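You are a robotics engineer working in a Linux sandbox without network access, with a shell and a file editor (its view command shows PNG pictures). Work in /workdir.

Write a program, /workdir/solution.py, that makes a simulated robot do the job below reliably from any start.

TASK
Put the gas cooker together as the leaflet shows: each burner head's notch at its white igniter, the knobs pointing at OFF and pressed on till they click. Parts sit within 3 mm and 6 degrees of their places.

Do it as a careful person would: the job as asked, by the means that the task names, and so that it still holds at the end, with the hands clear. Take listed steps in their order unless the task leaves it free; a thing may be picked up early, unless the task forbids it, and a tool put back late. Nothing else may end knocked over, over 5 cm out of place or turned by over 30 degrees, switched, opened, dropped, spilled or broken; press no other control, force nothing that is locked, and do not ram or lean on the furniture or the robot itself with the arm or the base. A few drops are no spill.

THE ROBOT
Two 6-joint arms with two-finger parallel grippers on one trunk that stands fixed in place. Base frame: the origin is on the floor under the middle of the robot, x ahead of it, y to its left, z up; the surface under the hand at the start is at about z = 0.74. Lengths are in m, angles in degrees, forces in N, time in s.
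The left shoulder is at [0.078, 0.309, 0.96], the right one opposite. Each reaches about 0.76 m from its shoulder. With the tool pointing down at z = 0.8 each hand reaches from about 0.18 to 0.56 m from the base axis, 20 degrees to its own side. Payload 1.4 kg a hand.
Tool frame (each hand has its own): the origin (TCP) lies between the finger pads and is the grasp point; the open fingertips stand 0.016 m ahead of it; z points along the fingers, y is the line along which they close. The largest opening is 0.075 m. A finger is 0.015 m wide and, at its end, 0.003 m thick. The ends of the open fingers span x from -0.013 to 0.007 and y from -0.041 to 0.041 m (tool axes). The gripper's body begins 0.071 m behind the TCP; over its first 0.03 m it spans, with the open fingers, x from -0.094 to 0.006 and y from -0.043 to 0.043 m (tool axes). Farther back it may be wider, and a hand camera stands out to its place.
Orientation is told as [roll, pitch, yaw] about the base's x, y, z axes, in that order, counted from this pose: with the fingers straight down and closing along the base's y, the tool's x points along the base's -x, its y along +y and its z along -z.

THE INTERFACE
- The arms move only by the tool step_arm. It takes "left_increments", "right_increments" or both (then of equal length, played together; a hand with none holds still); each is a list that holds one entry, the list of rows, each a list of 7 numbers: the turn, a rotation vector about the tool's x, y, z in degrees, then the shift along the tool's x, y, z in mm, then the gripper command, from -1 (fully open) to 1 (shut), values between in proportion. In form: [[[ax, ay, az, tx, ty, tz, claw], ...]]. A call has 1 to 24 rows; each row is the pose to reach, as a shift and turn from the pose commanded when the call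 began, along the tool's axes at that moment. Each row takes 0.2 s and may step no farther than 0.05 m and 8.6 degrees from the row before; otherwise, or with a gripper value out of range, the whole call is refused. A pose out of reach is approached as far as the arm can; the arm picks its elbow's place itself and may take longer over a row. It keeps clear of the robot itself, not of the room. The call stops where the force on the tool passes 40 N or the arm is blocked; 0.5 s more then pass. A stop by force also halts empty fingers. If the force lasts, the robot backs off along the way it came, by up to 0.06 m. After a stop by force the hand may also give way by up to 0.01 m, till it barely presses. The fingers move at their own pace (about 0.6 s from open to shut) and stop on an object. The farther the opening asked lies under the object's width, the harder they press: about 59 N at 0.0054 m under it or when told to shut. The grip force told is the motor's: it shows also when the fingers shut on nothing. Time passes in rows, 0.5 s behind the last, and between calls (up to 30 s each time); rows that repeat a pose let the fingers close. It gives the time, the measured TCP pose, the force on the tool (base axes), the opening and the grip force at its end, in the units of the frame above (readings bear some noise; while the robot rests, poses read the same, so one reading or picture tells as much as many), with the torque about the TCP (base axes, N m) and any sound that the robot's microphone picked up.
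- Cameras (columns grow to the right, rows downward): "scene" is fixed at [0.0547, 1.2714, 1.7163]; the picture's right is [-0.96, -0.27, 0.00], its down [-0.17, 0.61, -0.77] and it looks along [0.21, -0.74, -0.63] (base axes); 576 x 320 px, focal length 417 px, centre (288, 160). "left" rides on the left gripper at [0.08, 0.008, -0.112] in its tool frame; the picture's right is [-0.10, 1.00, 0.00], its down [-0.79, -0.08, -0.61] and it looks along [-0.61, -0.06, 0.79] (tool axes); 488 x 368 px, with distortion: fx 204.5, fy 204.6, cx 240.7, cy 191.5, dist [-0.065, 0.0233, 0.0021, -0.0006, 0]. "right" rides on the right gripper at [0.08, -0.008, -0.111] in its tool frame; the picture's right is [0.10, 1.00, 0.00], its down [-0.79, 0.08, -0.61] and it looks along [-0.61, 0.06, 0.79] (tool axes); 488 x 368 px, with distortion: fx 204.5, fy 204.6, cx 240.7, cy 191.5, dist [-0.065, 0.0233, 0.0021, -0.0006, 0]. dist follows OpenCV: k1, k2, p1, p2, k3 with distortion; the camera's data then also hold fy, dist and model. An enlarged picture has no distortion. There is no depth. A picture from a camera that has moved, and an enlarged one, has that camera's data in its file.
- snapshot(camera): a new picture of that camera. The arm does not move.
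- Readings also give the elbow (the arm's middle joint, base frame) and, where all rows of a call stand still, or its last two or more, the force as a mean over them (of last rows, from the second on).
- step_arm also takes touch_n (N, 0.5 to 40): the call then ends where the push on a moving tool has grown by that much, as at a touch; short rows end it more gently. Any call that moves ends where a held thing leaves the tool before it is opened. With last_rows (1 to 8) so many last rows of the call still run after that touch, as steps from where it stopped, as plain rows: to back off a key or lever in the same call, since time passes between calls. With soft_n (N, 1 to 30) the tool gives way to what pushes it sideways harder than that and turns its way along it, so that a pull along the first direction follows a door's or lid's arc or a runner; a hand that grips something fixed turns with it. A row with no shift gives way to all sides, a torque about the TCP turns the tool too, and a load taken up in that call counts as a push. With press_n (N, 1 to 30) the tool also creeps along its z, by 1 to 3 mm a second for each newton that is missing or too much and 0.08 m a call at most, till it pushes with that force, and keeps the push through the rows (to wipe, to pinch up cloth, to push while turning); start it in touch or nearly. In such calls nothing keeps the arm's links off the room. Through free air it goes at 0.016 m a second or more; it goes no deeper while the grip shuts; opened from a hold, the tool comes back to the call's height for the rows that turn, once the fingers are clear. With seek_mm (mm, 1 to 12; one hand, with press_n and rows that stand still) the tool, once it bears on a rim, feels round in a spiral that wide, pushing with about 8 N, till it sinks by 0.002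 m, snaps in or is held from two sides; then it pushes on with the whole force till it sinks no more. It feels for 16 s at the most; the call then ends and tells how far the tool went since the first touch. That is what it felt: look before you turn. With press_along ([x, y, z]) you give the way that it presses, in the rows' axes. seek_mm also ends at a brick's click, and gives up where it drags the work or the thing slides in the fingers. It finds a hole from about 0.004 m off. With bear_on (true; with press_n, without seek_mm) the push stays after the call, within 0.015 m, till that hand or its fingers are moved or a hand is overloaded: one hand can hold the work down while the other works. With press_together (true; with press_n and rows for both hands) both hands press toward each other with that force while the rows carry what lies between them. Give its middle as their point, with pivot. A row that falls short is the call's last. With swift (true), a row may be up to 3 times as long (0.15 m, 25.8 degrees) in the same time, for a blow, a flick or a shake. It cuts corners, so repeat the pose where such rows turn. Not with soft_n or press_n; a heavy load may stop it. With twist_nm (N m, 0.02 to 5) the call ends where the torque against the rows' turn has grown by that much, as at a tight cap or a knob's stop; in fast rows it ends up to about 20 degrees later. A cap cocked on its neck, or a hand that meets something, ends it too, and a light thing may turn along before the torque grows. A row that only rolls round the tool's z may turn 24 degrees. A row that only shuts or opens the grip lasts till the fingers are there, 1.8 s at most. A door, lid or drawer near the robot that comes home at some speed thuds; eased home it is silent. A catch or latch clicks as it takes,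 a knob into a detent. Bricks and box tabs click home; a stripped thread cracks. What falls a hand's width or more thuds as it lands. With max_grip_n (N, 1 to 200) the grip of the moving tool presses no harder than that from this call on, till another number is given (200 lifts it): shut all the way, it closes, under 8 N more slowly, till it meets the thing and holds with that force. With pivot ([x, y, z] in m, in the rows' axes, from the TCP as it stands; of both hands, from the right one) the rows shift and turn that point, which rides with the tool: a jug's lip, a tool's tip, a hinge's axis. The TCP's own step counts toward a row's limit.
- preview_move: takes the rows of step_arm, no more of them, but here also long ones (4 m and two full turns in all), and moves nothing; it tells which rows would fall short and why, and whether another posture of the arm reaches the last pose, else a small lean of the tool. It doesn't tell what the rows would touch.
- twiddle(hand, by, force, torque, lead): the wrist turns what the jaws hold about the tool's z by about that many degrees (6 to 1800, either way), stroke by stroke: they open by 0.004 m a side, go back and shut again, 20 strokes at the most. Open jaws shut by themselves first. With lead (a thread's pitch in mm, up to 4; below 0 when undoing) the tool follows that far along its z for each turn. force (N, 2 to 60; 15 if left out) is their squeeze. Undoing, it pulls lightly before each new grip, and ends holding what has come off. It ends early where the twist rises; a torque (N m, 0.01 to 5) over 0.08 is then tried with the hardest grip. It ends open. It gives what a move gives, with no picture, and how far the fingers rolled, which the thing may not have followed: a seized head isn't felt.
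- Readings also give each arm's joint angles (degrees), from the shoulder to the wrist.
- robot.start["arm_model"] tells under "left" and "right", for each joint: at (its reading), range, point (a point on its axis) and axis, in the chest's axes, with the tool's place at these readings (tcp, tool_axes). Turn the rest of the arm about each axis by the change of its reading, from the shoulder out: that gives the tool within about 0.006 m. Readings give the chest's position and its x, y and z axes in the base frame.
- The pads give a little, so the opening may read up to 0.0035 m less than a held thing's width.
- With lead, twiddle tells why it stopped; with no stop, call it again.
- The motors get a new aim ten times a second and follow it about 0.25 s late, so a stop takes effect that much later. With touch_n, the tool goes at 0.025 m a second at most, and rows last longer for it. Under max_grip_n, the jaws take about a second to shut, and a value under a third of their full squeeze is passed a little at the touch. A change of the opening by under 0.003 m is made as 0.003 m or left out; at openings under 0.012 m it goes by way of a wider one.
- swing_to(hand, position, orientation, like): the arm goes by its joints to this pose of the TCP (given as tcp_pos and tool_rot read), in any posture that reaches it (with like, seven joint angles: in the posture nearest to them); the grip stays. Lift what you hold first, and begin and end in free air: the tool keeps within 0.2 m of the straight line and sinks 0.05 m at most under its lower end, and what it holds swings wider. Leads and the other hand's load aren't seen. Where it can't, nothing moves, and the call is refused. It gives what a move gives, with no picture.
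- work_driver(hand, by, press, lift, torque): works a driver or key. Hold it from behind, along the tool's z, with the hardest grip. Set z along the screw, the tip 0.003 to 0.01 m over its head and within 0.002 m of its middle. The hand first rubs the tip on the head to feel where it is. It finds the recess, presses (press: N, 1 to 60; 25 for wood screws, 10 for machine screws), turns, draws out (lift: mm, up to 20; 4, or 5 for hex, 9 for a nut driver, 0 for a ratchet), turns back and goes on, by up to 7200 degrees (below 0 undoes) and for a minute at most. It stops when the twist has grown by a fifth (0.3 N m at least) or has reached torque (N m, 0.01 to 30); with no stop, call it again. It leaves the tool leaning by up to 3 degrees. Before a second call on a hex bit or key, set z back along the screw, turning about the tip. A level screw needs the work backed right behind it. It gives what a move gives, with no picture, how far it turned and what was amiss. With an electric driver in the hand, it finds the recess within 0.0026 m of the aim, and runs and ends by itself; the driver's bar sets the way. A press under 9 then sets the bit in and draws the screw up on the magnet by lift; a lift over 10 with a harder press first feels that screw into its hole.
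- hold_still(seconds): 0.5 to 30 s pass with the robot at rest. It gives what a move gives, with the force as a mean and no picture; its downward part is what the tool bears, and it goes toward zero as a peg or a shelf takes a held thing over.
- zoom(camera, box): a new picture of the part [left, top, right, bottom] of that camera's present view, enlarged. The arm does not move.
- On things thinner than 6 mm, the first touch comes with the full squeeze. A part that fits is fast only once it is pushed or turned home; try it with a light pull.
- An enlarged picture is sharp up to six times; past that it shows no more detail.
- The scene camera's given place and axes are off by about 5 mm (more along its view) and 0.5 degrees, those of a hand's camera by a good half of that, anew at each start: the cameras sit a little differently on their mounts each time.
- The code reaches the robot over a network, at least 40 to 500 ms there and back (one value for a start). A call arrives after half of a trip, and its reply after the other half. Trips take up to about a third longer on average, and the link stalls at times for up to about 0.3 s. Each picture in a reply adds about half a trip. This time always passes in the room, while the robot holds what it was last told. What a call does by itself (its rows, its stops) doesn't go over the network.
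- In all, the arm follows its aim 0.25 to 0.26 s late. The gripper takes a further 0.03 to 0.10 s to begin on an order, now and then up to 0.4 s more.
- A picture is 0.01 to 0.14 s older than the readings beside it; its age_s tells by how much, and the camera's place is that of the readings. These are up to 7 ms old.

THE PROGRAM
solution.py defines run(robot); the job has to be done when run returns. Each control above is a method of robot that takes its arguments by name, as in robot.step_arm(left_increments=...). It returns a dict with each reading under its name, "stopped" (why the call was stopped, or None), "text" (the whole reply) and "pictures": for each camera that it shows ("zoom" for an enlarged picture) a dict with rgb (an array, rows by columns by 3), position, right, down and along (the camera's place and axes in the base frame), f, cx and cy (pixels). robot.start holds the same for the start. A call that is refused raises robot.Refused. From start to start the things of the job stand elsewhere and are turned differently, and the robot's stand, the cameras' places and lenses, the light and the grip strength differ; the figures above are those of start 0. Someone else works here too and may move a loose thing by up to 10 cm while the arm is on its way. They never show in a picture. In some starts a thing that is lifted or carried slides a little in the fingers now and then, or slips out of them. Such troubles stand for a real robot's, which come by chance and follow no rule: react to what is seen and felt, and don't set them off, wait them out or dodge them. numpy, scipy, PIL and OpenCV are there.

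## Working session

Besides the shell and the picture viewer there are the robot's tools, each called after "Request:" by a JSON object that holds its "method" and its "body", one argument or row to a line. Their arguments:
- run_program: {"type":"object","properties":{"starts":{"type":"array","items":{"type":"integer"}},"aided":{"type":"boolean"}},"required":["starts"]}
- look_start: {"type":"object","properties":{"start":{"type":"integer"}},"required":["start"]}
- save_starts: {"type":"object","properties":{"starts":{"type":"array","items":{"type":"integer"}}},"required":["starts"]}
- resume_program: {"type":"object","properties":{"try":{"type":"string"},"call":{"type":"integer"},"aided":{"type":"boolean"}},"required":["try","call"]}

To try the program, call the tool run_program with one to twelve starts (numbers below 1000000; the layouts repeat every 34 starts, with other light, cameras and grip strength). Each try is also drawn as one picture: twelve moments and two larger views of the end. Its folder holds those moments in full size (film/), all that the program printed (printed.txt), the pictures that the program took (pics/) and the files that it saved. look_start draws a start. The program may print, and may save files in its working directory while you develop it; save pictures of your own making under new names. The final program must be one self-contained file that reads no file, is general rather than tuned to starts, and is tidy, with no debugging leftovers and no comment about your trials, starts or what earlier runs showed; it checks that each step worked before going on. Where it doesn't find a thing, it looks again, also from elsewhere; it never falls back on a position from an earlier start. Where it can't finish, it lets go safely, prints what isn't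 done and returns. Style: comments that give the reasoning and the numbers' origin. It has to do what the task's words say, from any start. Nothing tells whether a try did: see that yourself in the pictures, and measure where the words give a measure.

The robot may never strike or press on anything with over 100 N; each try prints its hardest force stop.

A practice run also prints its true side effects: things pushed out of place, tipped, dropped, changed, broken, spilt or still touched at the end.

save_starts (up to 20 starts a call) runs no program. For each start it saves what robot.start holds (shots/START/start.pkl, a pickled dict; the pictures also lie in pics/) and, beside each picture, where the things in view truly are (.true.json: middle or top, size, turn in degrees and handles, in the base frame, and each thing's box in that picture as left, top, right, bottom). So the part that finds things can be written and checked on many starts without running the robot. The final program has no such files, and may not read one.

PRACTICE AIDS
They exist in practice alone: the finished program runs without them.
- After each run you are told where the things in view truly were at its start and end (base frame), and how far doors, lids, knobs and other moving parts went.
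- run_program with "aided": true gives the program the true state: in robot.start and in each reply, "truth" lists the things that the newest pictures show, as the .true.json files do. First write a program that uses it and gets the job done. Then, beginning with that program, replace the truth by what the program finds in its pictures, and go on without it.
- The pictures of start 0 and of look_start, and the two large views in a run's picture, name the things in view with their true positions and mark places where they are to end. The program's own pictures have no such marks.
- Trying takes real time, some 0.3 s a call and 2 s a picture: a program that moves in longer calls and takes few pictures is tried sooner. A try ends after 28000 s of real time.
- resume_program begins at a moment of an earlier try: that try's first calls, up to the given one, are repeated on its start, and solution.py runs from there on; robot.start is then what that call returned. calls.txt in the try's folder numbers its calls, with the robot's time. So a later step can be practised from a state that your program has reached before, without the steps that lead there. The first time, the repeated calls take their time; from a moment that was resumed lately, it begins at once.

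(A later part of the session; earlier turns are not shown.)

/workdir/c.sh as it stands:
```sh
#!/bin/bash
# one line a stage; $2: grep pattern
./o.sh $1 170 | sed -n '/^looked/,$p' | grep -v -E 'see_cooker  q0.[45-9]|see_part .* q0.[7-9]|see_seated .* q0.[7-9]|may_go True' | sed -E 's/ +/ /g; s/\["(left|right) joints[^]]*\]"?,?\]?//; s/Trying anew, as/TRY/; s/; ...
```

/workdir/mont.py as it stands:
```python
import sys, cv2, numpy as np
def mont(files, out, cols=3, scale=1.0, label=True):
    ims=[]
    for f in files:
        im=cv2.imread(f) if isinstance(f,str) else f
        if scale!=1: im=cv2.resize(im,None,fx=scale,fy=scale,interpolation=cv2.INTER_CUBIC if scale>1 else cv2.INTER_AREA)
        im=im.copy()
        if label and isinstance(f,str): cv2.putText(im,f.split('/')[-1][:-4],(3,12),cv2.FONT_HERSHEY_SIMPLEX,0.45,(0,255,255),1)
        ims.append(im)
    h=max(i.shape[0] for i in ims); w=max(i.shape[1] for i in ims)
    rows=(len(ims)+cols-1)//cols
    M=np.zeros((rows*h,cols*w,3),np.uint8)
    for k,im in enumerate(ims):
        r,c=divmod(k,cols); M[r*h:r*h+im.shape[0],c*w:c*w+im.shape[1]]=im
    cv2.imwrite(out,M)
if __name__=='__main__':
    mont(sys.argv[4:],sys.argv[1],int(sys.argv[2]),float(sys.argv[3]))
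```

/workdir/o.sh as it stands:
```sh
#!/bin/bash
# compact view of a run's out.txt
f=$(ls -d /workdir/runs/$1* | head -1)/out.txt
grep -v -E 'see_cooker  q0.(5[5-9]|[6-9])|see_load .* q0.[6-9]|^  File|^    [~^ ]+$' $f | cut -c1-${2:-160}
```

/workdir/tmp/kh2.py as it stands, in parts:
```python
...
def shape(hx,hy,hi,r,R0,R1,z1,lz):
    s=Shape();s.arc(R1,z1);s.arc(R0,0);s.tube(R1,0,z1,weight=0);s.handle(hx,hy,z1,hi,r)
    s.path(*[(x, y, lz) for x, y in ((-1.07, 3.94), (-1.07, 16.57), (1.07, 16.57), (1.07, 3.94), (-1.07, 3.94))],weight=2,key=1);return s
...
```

View /workdir/runs/041_start182/film.png

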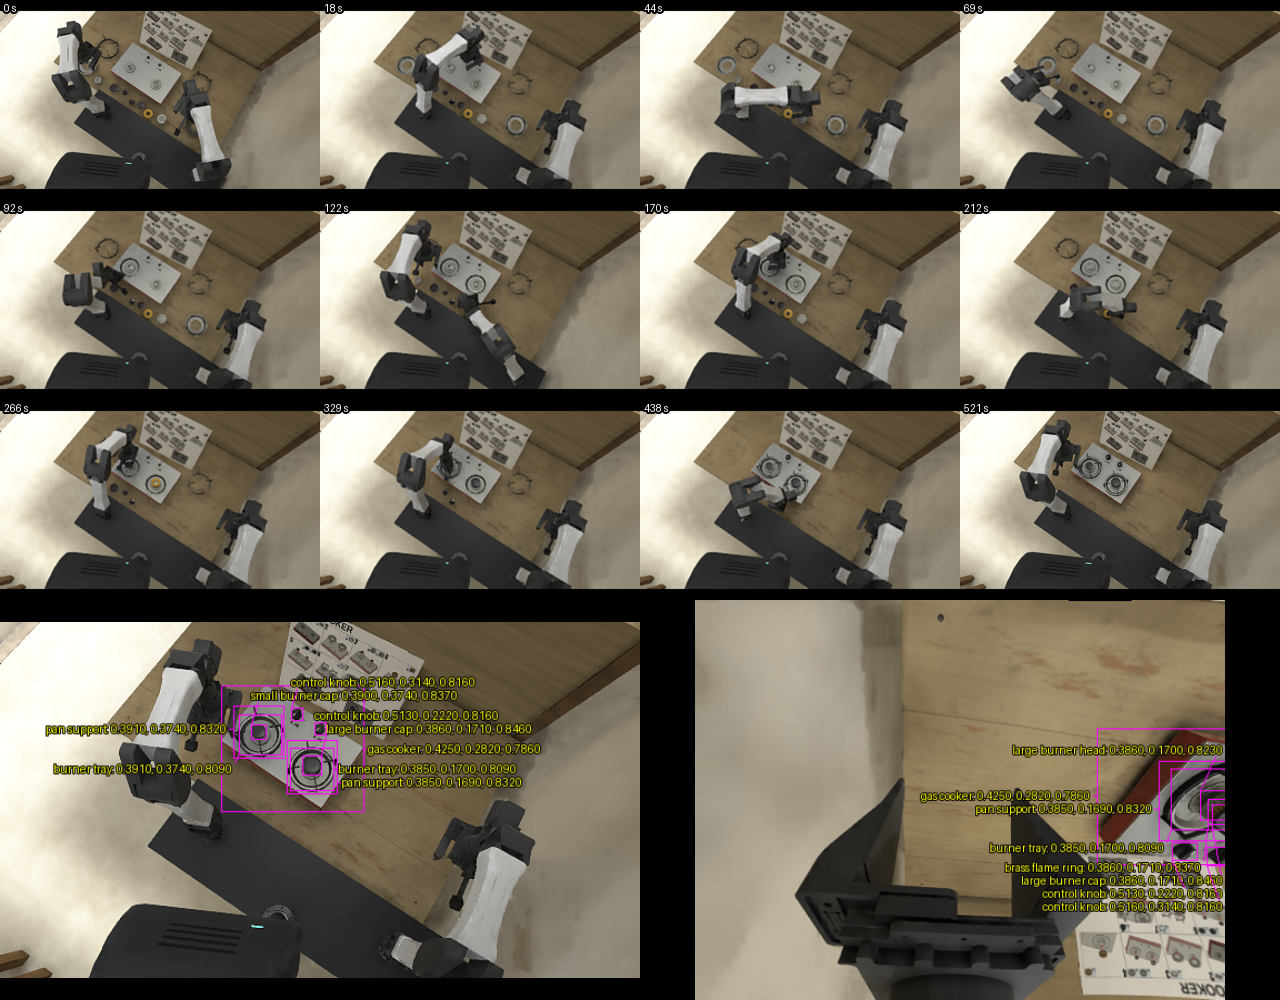

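```bash
cd /workdir && grep -n -B12 -A8 "force on the tool" runs/039_start149/out.txt | cut -c1-230 | head -50; ls runs/041_start182/pics/*.png | xargs -n1 basename | awk -F_ '$1>=185 && $1<=215' | paste -sd' '; cat src/g_plan.py
```

```text
188-     217_see_load large cap q0.77 k0.00 [-0.4 -0.1 0.4|0.3 0.1 0.0]
189-   held [1.1 0.5 0.9|0.4 -0.2 0.0] width 57.3
190-     218_see_load large cap q0.81 k0.00 [0.0 -0.0 -0.0|-0.0 0.0 0.0]
191-     220_see_cooker  q0.59 k0.00 [0.2 -0.2 -0.8|-0.0 0.7 -0.1]
192-   miss [2.3 2.1 32.5|0.8 -0.1 -0.5]
193-     221_see_load large cap q0.72 k0.00 [-0.0 -0.0 -0.0|0.0 -0.0 0.0]
194-     223_see_cooker  q0.55 k0.00 [0.2 -0.3 -1.0|-0.1 0.8 -0.0]
195-   miss [-0.7 -1.2 11.5|0.1 0.1 -0.0]
196-     224_see_load large cap q0.73 k0.00 [-0.2 -0.1 0.1|-0.0 0.0 0.0]
197-     226_see_cooker  q0.53 k0.00 [0.1 -0.1 -0.8|-0.2 0.7 0.1]
198-   miss [-0.1 0.8 3.2|-0.2 -0.3 -0.0]
199-   press 4
200:    !! 367.3 stopped in row 8 (left hand): the force on the tool passed its limit at 43 N (the readings are from after the stop); the commanded pose is now the measured one ["left joints allow a turn about the tool's z of: [12
201-     227_see_load large cap q0.77 k0.00 [-4.0 -2.0 9.5|2.7 0.9 0.0]
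202-     229_see_cooker  q0.40 k0.00 [-0.1 0.2 0.1|0.1 0.2 0.0]
203-   miss [-9.0 3.0 12.2|3.5 0.8 0.6]
204-     230_see_load large cap q0.79 k0.00 [-0.2 -0.1 0.1|-0.0 0.0 0.0]
205-     232_see_cooker  q0.50 k0.00 [0.3 -0.0 -0.7|0.8 0.4 -0.1]
206-   miss [-1.5 0.6 7.8|1.0 0.3 0.2]
207-     233_see_load large cap q0.77 k0.00 [-0.0 -0.0 -0.0|-0.0 0.0 0.0]
208-     235_see_cooker  q0.51 k0.00 [0.2 -0.0 -0.6|0.7 0.3 -0.1]
186_zoom.png 187_left.png 189_zoom.png 190_left.png 196_zoom.png 197_left.png 199_zoom.png 204_zoom.png 210_zoom.png
# ---------------------------------------------------------------- choosing hand, grasp and way

class Plan:
    """Take the part with this arm and grasp to `seat` on the cooker, to `spot` on the table, or else set it right."""

    def __init__(self, cost, arm=None, grasp=None, seat=None, spot=None):
        self.cost, self.arm, self.grasp, self.seat, self.spot = cost, arm, grasp, seat, spot


def strain(q):
    """What a posture costs: little in mid range, about 1 where a joint nears its end."""
    _, _, elbow, pitch, yaw, roll = q / DEG
    return (max(0, (52 - elbow) / 14) ** 2 + 0.5 * max(0, (abs(pitch) - 72) / 12) ** 2
            + (yaw / 70) ** 2 + 0.5 * (roll / 100) ** 4)


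def reach_costs(world, arm, part, options, rise=0.0):
    """What it costs to bring the hand to the part, for each (grasp, pose of the part) at one place.

    The cost is infinite where the arm does not reach, the hand does not fit, or it cannot `rise` from there."""
    costs, ways = np.full(len(options), np.inf), {}
    for i, (grasp, place) in enumerate(options):
        way = grasp.tool(place), grasp.tool(place, max(0.03, part.kind.way_off(grasp)))
        postures = [arm.joints(way[0], 2 * DEG)]
        if postures[0] is not None:
            postures += [arm.joints(T, 2 * DEG) for T in (way[1], raised(way[0], rise))]
        if all(q is not None for q in postures):
            ways[i] = *way, *map(arm.as_read, postures[:2])
            costs[i] = grasp.cost + max(map(strain, postures)) + sum(
                3 for T in arm.shunned if (np.abs(between(T, way[0])) < [0.02] * 3 + [13 * DEG] * 3).all())
    if not ways:
        return costs
    body = carried(place, part.kind.points)
    middle, tools = body.mean(0), np.array(list(ways.values()))
    # Where the part itself lies in the room left for the leaflet, the leaflet is not on that side.
    near = [(shape, back) for shape, back in world.obstacles(but=[part])
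            if (0.03 if shape is LEAFLET else -1) < shape.gaps(carried(back, [middle]))[0] < 0.3]
    hand = hand_points(grasp.opening)
    points = np.einsum("nwij,pj->nwpi", tools[..., :3, :3], hand) + tools[..., None, :3, 3]
    # The robot keeps the hand off its body by the readings, which may lie a centimetre from the truth.
    off_body = clearance(points[:, 2:], [(BODY, np.eye(4))]).min(1)
    tools, points = tools[:, :2], points[:, :2]
    over_table = (points[..., 2] - TABLE + 0.012 * (hand[:, 2] > -0.02)).min((1, 2))
    floor = body[:, 2].min() + 0.012                    # the tips may brush what the part lies on
    points[..., 2] = np.maximum(points[..., 2], floor)
    gaps = np.minimum.reduce([clearance(points, near).min(1), over_table, off_body])
    # A corner may also poke a finger's face, between the hand's points.
    edges = np.vstack([middle + UP] + [carried(inverse(back), shape.edge_points) for shape, back in near])
    edges = edges[(np.linalg.norm((edges - middle)[:, :2], axis=1) < 0.14) & (edges[:, 2] > floor)]
    poking = (edges - tools[:, 0, None, :3, 3]) @ tools[:, 0, :3, :3]
    gaps = np.minimum(gaps, clearance(poking, [(hand_solids(grasp.opening), np.eye(4))]))
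    extra = np.where(gaps < 0, np.inf, 2 * np.maximum(0, 1.5 - gaps / (8 * MM)) ** 2 + 5 * (gaps < 2.5 * MM))
    eyes = (tools @ arm.mount[:, 3]).mean(1)[:, None, :3]
    sight = clearance(middle + (eyes - middle) * np.linspace(0.3, 1, 20)[:, None], near)
    extra += 1.5 * np.clip(1 - sight / 0.015, 0, 1.5) ** 2          # something may hide the part from the camera
    parked = np.linalg.norm(tools[:, 0, :2, 3] - world.parking(world.other(arm))[:2, 3], axis=1)
    costs[list(ways)] += extra + np.maximum(0, (0.27 - parked) / 0.07) ** 2
    return costs


def grasp_costs(world, arm, part, place, turns=(0,), rise=0.0, taking=False):
    """The cost of each heading and grasp of the part at `place`."""
    costs = np.full((HEADINGS, len(part.kind.grasps)), np.inf)
    if np.linalg.norm(place[:3, 3] - arm.foot) < 0.85:
        for v, grasp in enumerate(part.kind.grasps):
            steps = list({(k + t) % HEADINGS for k in grasp.steps for t in turns})
            swing = grasp.swing if taking else np.eye(4)
            costs[steps, v] = reach_costs(world, arm, part, [(grasp, place @ TURNS[k] @ swing) for k in steps], rise)
    return costs


def free_spots(world, part, mover, fitters):
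    """Some free places on the table that lie well for an arm that has the part and one that can put it on."""
    spots = grid(0.7, 0.02) + (0.4, 0.15, TABLE)
    spots = spots[(spots[:, :2] @ world.ground[:, :2].T + world.ground[:, 2]).max(1) < -part.kind.radius]
    room = np.full(len(spots), 0.05)
    for shape, back in world.obstacles(but=[part]):
        if shape is not BODY:
            room = np.minimum(room, shape.gaps(carried(back, spots + 8 * MM * UP)) - part.kind.radius)
    for other in world.parts:
        if other is not part and other.seat is None:
            distance = np.linalg.norm(spots - other.place[:3, 3], axis=1)
            room = np.minimum(room, distance - other.kind.radius - part.kind.radius)

    def stretch(arms):                                  # an arm works best 0.3 to 0.42 m from its foot
        return np.min([np.maximum(0, np.abs(np.linalg.norm((spots - a.foot)[:, :2], axis=1) - 0.36) - 0.06)
                       for a in arms], axis=0)

    score = (stretch([mover]) + stretch(fitters) + 2 * np.maximum(0, 0.28 - spots[:, 0]) - 2 * room
             + 0.1 * np.linalg.norm(spots - part.place[:3, 3], axis=1))
    score[room < 12 * MM] = np.inf
    chosen = []
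    while len(chosen) < 6 and np.isfinite(score.min()):
        chosen.append(spots[np.argmin(score)])
        score[np.linalg.norm(spots - chosen[-1], axis=1) < 0.05] = np.inf
    return chosen


def landing(world, arm, part, grasp, spots):
    """Cost and pose of the part when it is set down on one of the spots, as upright as the hand can turn it."""
    kind, best = part.kind, (np.inf, None)
    for tilt in sorted(np.arange(-96, 97, 6), key=abs):
        lying = kind.lying(turn(tilt * DEG * grasp.place[:3, 1]))
        if kind.turning:                                # leave it room to topple
            lying[:2, 3] += 0.3 * kind.radius * lying[:2, 2]
        cost = abs(tilt) / 12 + 2 * (tilt != 0)
        if cost < best[0] and tilt_of(lying @ grasp.place) > 115 * DEG:
            for spot in spots:
                places = [pose(position=spot) @ Z @ lying for Z in TURNS]
                costs = cost + reach_costs(world, arm, part, [(grasp, place) for place in places])
                best = min(best, (costs.min(), places[np.argmin(costs)]), key=lambda option: option[0])
    return best


def righting_plan(world, part):
    """Span a tumbled part across its level diameter, so that leaning the hand the other way turns it back.

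    The table lets the hand lean by about 100 degrees in all; what lies upside down may need two goes."""
    kind, place = part.kind, part.place
    middle = carried(place, kind.rim * UP)
    depth = min(6 * MM, middle[2] - carried(place, kind.points)[:, 2].min() - 2.5 * MM)
    span, opening = kind.grasps[-1].span, min(OPEN, kind.grasps[-1].opening + 6 * MM)
    best = Plan(np.inf)
    for arm in world.arms:
        spots = free_spots(world, part, arm, [arm])[:3]
        for lean in range(-42, 55, 8):
            for side in (-1, 1):                        # the camera on one side of the part's axis or the other
                grasps = []
                for Z in TURNS:
                    T = inverse(place) @ shifted(Z @ pinch(lean), middle - depth * UP)
                    if abs(T[2, 1]) < math.sin(11 * DEG) and side * Z[:3, 0] @ place[:3, 2] >= 0:
                        grasps.append(Grasp(T, None, 0.3 * (lean / 30) ** 2 + 30 * T[2, 1] ** 2, span, opening))
                costs = reach_costs(world, arm, part, [(grasp, place) for grasp in grasps])
                if costs.min(initial=np.inf) < best.cost:
                    grasp = grasps[np.argmin(costs)]
                    cost = costs.min() + landing(world, arm, part, grasp, spots)[0] - grasp.cost
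                    best = min(best, Plan(cost, arm, grasp), key=lambda plan: plan.cost)
    return best


def clearing_plan(world, part):
    """Take a part that lies on the cooker, leans on something or has turned over to a free place on the table."""
    best = Plan(np.inf)
    for arm in world.arms:
        spots = free_spots(world, part, arm, [arm])[:3]
        for sort in part.kind.grasps + part.kind.turning:
            grasps = [sort.turned(step) for step in sort.steps]
            costs = reach_costs(world, arm, part, [(grasp, part.place @ grasp.swing) for grasp in grasps])
            if costs.min() < best.cost:
                grasp = grasps[np.argmin(costs)]
                cost = costs.min() + landing(world, arm, part, grasp, spots)[0] - grasp.cost
                best = min(best, Plan(cost, arm, grasp), key=lambda plan: plan.cost)
    return best


def make_plan(world, part, seat):
    """The cheapest way to bring the part to its seat, if need be by way of the table."""
    kind = part.kind
    if kind.rim and tilt_of(part.place) > 10 * DEG:
        return righting_plan(world, part)
    if seat is None or tilt_of(part.place) > 50 * DEG:
        return clearing_plan(world, part)
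    take, give, best = {}, {}, Plan(np.inf)
    for arm in world.arms:
        take[arm] = grasp_costs(world, arm, part, part.place, taking=True)
        costs = grasp_costs(world, arm, part, world.cooker @ seat, kind.turns, kind.entry + 0.01)
        take[arm][kind.barred] += 1                     # a finger may sink into the notch
        costs[kind.barred] = np.inf
        give[arm] = np.array([np.roll(costs, -t, 0) for t in kind.turns])
        total = take[arm] + give[arm]
        t, step, v = np.unravel_index(np.argmin(total), total.shape)
        if total[t, step, v] < best.cost:
            best = Plan(total[t, step, v], arm, kind.grasps[v].turned(step), seat=seat @ TURNS[kind.turns[t]])
    detour = 2.0                                        # what putting it down on the way costs
    least_give = min(costs.min() for costs in give.values())
    fitters = [arm for arm in world.arms if give[arm].min() < least_give + 0.5]
    for arm in sorted(world.arms, key=lambda a: take[a].min()):
        if take[arm].min() + detour + least_give >= best.cost:
            break
        for spot in free_spots(world, part, arm, fitters):
            there = {a: grasp_costs(world, a, part, pose(position=spot), ANY) for a in {arm, *fitters}}
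            for yaw in ANY:
                onward = min((np.roll(there[a], -yaw, 0) + give[a]).min() for a in fitters)
                total = take[arm] + np.roll(there[arm], -yaw, 0) + onward + detour
                step, v = np.unravel_index(np.argmin(total), total.shape)
                if total[step, v] < best.cost:
                    best = Plan(total[step, v], arm, kind.grasps[v].turned(step), spot=flat(*spot) @ TURNS[yaw])
    return best


def find_way(world, arm, goal):
    """Joint angles from here to the goal: up, across as low as is safe, and down."""
    start = arm.tool
    end, points, safe = arm.joints_near(goal), hand_points(max(arm.width, arm.opening)), 18 * MM
    if arm.load:                                        # a wide part droops more, and may tip in the fingers
        points = np.vstack([points, carried(arm.load.held, arm.load.kind.points)])
        safe += 0.28 * arm.load.kind.radius

    def gap(postures, obstacle):
        return clearance(np.array([carried(arm.tool_at(q), points) for q in postures]), [obstacle]).min()

    def climb(T, height):
        return [arm.joints_near(raised(T, z)) for z in np.arange(height - T[2, 3], 1e-4, -0.02)[::-1]]

    # The room left for walls and leaflet is generous: a way may go as far into it as its ends do.
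    obstacles = world.obstacles() + [(TABLE_TOP, np.eye(4))]
    allowed = [max(0, safe - gap([arm.q, end], o)) if o[0] in (world.walls, LEAFLET) else 0 for o in obstacles]
    ways = []
    for height in np.arange(min(start[2, 3], goal[2, 3]), 1.05, 0.015):
        try:
            up, down = [arm.q] + climb(start, height), climb(goal, height)[::-1] + [end]
        except Trouble:                                 # the arm cannot rise any higher here
            break
        count = 2 + int(np.abs(down[0] - up[-1]).max() / (2.5 * DEG))
        across = list(np.linspace(up[-1], down[0], count))
        ways.append((min(gap(across, o) + a for o, a in zip(obstacles, allowed)), up[1:] + across[1:] + down[1:]))
        if ways[-1][0] > safe - MM:
            break
    least, way = max(ways, key=lambda w: w[0], default=(0, None))
    if least < 3 * MM:
        raise Trouble("no clear way")
    return way


def rest(world, arm):
    T = world.parking(arm)
    if np.linalg.norm(arm.tool[:3, 3] - T[:3, 3]) > 0.04:
        arm.follow(find_way(world, arm, T), 0.25)


def travel(world, arm, goal):
    rest(world, world.other(arm))
    arm.follow(find_way(world, arm, goal), 0.15 if arm.load else 0.25)
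```

```bash
cd /workdir && cat dev_solution.py && cp dev_solution.py solution.py
```

```text
import sys; sys.path.insert(0,'/workdir')
import os,harness
from harness import SUPPORT,TRAY
DROPS={}
FLIPS={}
def body(robot):
    n=int(os.getcwd().split('start')[-1]) if 'start' in os.getcwd() else None
    print('cwd',os.getcwd(),'start',n)
    if n in DROPS: harness.DROP['p']=DROPS[n]
    if n in FLIPS: return harness.flips(robot,FLIPS[n])
    harness.main.run(robot)
run=harness.logged(body)
```

Request:
{"method": "run_program", "body": {
  "starts": [182,184,188]
}}

```text
start 182: the program ran to its end; ended at 523 s after 461 calls; force stops 0; side effects: none; picture: runs/042_start182/film.png
truly, at the start (base frame, m): gas cooker middle [0.425, 0.282, 0.786], turned 88.0 degrees; burner tray middle [0.26, 0.655, 0.747], turned 16.0 degrees; large burner head middle [0.226, 0.023, 0.753], turned -3.0 degrees; brass flame ring middle [0.209, 0.116, 0.747], turned -88.0 degrees; large burner cap middle [0.23, 0.402, 0.747], turned -96.0 degrees; pan support middle [0.44, 0.61, 0.77], turned -175.0 degrees; burner tray middle [0.312, -0.182, 0.747], turned -115.0 degrees; small burner head middle [0.214, 0.518, 0.753], turned -57.0 degrees; small burner cap middle [0.23, 0.185, 0.747], turned -88.0 degrees; pan support middle [0.563, -0.062, 0.77], turned -3.0 degrees; control knob middle [0.215, 0.25, 0.75], turned -116.0 degrees; control knob middle [0.244, 0.324, 0.75], turned -50.0 degrees
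truly, at the end (base frame, m): gas cooker middle [0.425, 0.282, 0.786], turned 88.0 degrees; burner tray middle [0.391, 0.374, 0.809], turned -34.0 degrees; large burner head middle [0.385, 0.17, 0.823], turned 90.0 degrees; brass flame ring middle [0.386, 0.17, 0.837], turned 22.0 degrees; large burner cap middle [0.386, 0.169, 0.846], turned 144.0 degrees; pan support middle [0.389, 0.374, 0.832], turned 178.0 degrees; burner tray middle [0.385, 0.17, 0.809], turned 4.0 degrees; small burner head middle [0.391, 0.374, 0.823], turned 88.0 degrees; small burner cap middle [0.391, 0.374, 0.837], turned 20.0 degrees; pan support middle [0.384, 0.169, 0.832], turned -1.0 degrees; control knob middle [0.513, 0.222, 0.816], turned 89.0 degrees; control knob middle [0.516, 0.314, 0.816], turned 88.0 degrees
Trying anew, as the robot's body is in the way.
The cooker is put together.
real 802s

start 184: the program ran to its end; ended at 711 s after 588 calls; force stops 0; side effects: none; picture: runs/042_start184/film.png
truly, at the start (base frame, m): gas cooker middle [0.613, 0.128, 0.786], turned -92.0 degrees; burner tray middle [0.448, 0.606, 0.747], turned -165.0 degrees; large burner head middle [0.423, -0.07, 0.753], turned -112.0 degrees; brass flame ring middle [0.357, 0.021, 0.747], turned -92.0 degrees; large burner cap middle [0.417, 0.309, 0.747], turned -95.0 degrees; pan support middle [0.68, 0.603, 0.77], turned -134.0 degrees; burner tray middle [0.417, -0.281, 0.747], turned 50.0 degrees; small burner head middle [0.522, 0.454, 0.753], turned 108.0 degrees; small burner cap middle [0.433, 0.063, 0.747], turned -68.0 degrees; pan support middle [0.625, -0.291, 0.77], turned -110.0 degrees; control knob middle [0.378, 0.144, 0.75], turned -86.0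 degrees; control knob middle [0.429, 0.155, 0.75], turned -92.0 degrees
truly, at the end (base frame, m): gas cooker middle [0.613, 0.128, 0.786], turned -92.0 degrees; burner tray middle [0.652, 0.241, 0.809], turned 154.0 degrees; large burner head middle [0.652, 0.24, 0.823], turned -90.0 degrees; brass flame ring middle [0.652, 0.24, 0.837], turned -54.0 degrees; large burner cap middle [0.651, 0.24, 0.846], turned -97.0 degrees; pan support middle [0.651, 0.241, 0.832], turned 178.0 degrees; burner tray middle [0.645, 0.036, 0.809], turned 76.0 degrees; small burner head middle [0.646, 0.036, 0.823], turned -92.0 degrees; small burner cap middle [0.646, 0.036, 0.837], turned -58.0 degrees; pan support middle [0.646, 0.035, 0.832], turned -92.0 degrees; control knob middle [0.521, 0.097, 0.816], turned -91.0 degrees; control knob middle [0.525, 0.189, 0.816], turned -94.0 degrees
Trying anew, as the small head is not seen in the fingers.
The cooker is put together.
real 1120s

start 188: the program ran to its end; ended at 521 s after 478 calls; force stops 0; side effects: none; picture: runs/042_start188/film.png
truly, at the start (base frame, m): gas cooker middle [0.584, 0.149, 0.786], turned -82.0 degrees; burner tray middle [0.447, 0.616, 0.747], turned -180.0 degrees; large burner head middle [0.438, -0.175, 0.753], turned 173.0 degrees; brass flame ring middle [0.319, -0.021, 0.747], turned 169.0 degrees; large burner cap middle [0.541, 0.439, 0.747], turned -17.0 degrees; pan support middle [0.711, 0.615, 0.77], turned -117.0 degrees; burner tray middle [0.439, -0.32, 0.747], turned -119.0 degrees; small burner head middle [0.398, 0.48, 0.753], turned -174.0 degrees; small burner cap middle [0.366, 0.082, 0.747], turned -79.0 degrees; pan support middle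 [0.726, -0.188, 0.77], turned -5.0 degrees; control knob middle [0.39, 0.241, 0.75], turned -92.0 degrees; control knob middle [0.379, 0.176, 0.75], turned 57.0 degrees
truly, at the end (base frame, m): gas cooker middle [0.584, 0.149, 0.786], turned -82.0 degrees; burner tray middle [0.603, 0.266, 0.809], turned 140.0 degrees; large burner head middle [0.604, 0.266, 0.823], turned -82.0 degrees; large burner cap middle [0.603, 0.266, 0.846], turned -38.0 degrees; pan support middle [0.601, 0.267, 0.832], turned -172.0 degrees; burner tray middle [0.632, 0.064, 0.809], turned -97.0 degrees; small burner head middle [0.633, 0.064, 0.823], turned -82.0 degrees; small burner cap middle [0.633, 0.064, 0.837], turned -60.0 degrees; pan support middle [0.633, 0.064, 0.832], turned 8.0 degrees; control knob middle [0.487, 0.193, 0.816], turned -82.0 degrees; control knob middle [0.5, 0.102, 0.816], turned -82.0 degrees
The cooker is put together.
real 832s
```

```bash
cd /workdir && cp main.py solution.py; for s in 182 184 188; do echo == $s; ./c.sh 042_start$s "TRY" 1100; done
```

```text
== 182
large cap left cost 2.7 lean 12 span 58 from [0.234, 0.402, 0.74] t=277 may_go False TRY the robot's body is in the way.
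== 184
small head left cost 1.7 lean 48 span 45 from [0.46, 0.43, 0.74] t=273 at [2.0 -0.1 0.2|0.2 0.2 0.0] 197_see_load small head q0.42 k0.15 [0.2 -5.9 -0.2|-3.3 5.2 0.2] held [0.7 1.1 1.6|0.2 -0.0 0.2] width 46.0 198_see_load small head q0.18 k0.42 [0.5 1.0 -9.6|-0.1 1.8 -3.7] TRY the small head is not seen in the fingers. release small head [0.478, 0.435, 0.756] tilt 4 lean 57
== 188
```

```bash
cd /workdir && ./c.sh 042_start182 "^flame" 500; cat > solution.py <<'E'
import numpy as np, cv2
def run(robot):
    def show(r): print({k:r[k] for k in('left_tcp_pos','left_tool_rot','left_force','left_torque','left_width','left_joint angles')},r['stopped'])
    def pics(tag):
        s=robot.snapshot(camera='scene')['pictures']['scene']
        d=np.array([.209,.116,.78])-s['position'];u=s['cx']+s['f']*(d@s['right'])/(d@s['along']);v=s['cy']+s['f']*(d@s['down'])/(d@s['along'])
        a=robot.zoom(camera='scene',box=[u-60,v-34,u+60,v+34])['pictures']['zoom']['rgb'];b=robot.snapshot(camera='left')['pictures']['left']['rgb']
        a=cv2.resize(a,(int(a.shape[1]*b.shape[0]/a.shape[0]),b.shape[0]))
        cv2.imwrite('my_%s.png'%tag,np.hstack([a,b])[...,::-1])
    show(robot.start);pics('a')
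    show(robot.step_arm(left_increments=[[[0,0,0,0,0,0,1]]*2]));pics('b')
E
```

```text
flame ring left cost 5.0 lean 6 span 18 from [0.213, 0.112, 0.74] t=222 at [-0.0 0.3 0.2|-0.2 -0.0 -0.0] held [0.2 -0.8 0.8|-1.0 0.1 -0.1] width 17.6 [-1.5 2.5 33.2|-0.4 -0.5 -0.6] [-0.6 1.0 12.7|0.1 0.0 -0.1] [0.5 -0.1 0.6|0.3 0.0 0.1] SEATED flame ring [-0.7 -0.4 0.0|-0.0 0.0 -0.0]
```

Request:
{"method": "resume_program", "body": {
  "try": "041_start182",
  "call": 176
}}

```text
start 182: the program ran to its end; ended at 215 s after 7 calls; force stops 0; side effects: cooker large ring is still touched; picture: runs/043_start182/film.png
truly, at the start (base frame, m): gas cooker middle [0.425, 0.282, 0.786], turned 88.0 degrees; burner tray middle [0.26, 0.655, 0.747], turned 16.0 degrees; large burner head middle [0.226, 0.023, 0.753], turned -3.0 degrees; brass flame ring middle [0.209, 0.116, 0.747], turned -88.0 degrees; large burner cap middle [0.23, 0.402, 0.747], turned -96.0 degrees; pan support middle [0.44, 0.61, 0.77], turned -175.0 degrees; burner tray middle [0.312, -0.182, 0.747], turned -115.0 degrees; small burner head middle [0.214, 0.518, 0.753], turned -57.0 degrees; small burner cap middle [0.23, 0.185, 0.747], turned -88.0 degrees; pan support middle [0.563, -0.062, 0.77], turned -3.0 degrees; control knob middle [0.215, 0.25, 0.75], turned -116.0 degrees; control knob middle [0.244, 0.324, 0.75], turned -50.0 degrees
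truly, at the end (base frame, m): gas cooker middle [0.425, 0.282, 0.786], turned 88.0 degrees; burner tray middle [0.391, 0.374, 0.809], turned -34.0 degrees; large burner head middle [0.386, 0.17, 0.823], turned 89.0 degrees; brass flame ring middle [0.208, 0.118, 0.748], turned -92.0 degrees; large burner cap middle [0.23, 0.402, 0.747], turned -96.0 degrees; pan support middle [0.44, 0.61, 0.77], turned -175.0 degrees; burner tray middle [0.385, 0.17, 0.809], turned 12.0 degrees; small burner head middle [0.391, 0.374, 0.823], turned 89.0 degrees; small burner cap middle [0.23, 0.185, 0.747], turned -88.0 degrees; pan support middle [0.563, -0.062, 0.77], turned -3.0 degrees; control knob middle [0.215, 0.25, 0.75], turned -116.0 degrees
{'left_tcp_pos': [0.2286, 0.1218, 0.7686], 'left_tool_rot': [1.1, 9.4, -73.3], 'left_force': [1.0, -1.0, 2.0], 'left_torque': [0.08, 0.06, 0.03], 'left_width': 0.0316, 'left_joint angles': [53.0, 30.3, 0.0, 122.1, 36.1, 94.3, -20.0]} None
{'left_tcp_pos': [0.2283, 0.1227, 0.7684], 'left_tool_rot': [1.1, 9.7, -73.3], 'left_force': [0.2, 0.1, 4.4], 'left_torque': [-0.27, 0.07, 0.07], 'left_width': 0.0191, 'left_joint angles': [53.0, 30.5, 0.0, 122.1, 36.2, 94.4, -20.0]} None
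```

```bash
cd /workdir && cp main.py solution.py; d=$(ls -d runs/043*); echo $d; python mont.py tmp/m.png 1 1 $d/my_a.png $d/my_b.png
```

```text
runs/043_start182
```

View /workdir/tmp/m.png

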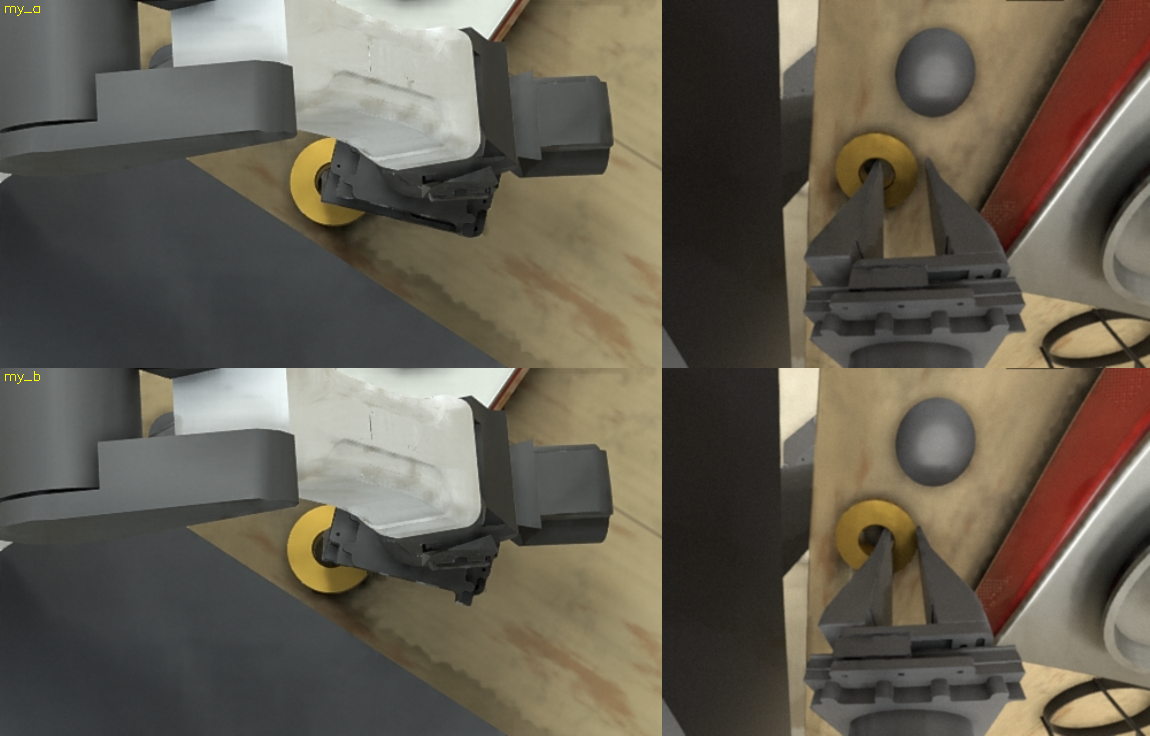

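```bash
cd /workdir && cp main.py solution.py && cmp solution.py runs/041_start181/solution.py && echo identical
```

```text
identical
```

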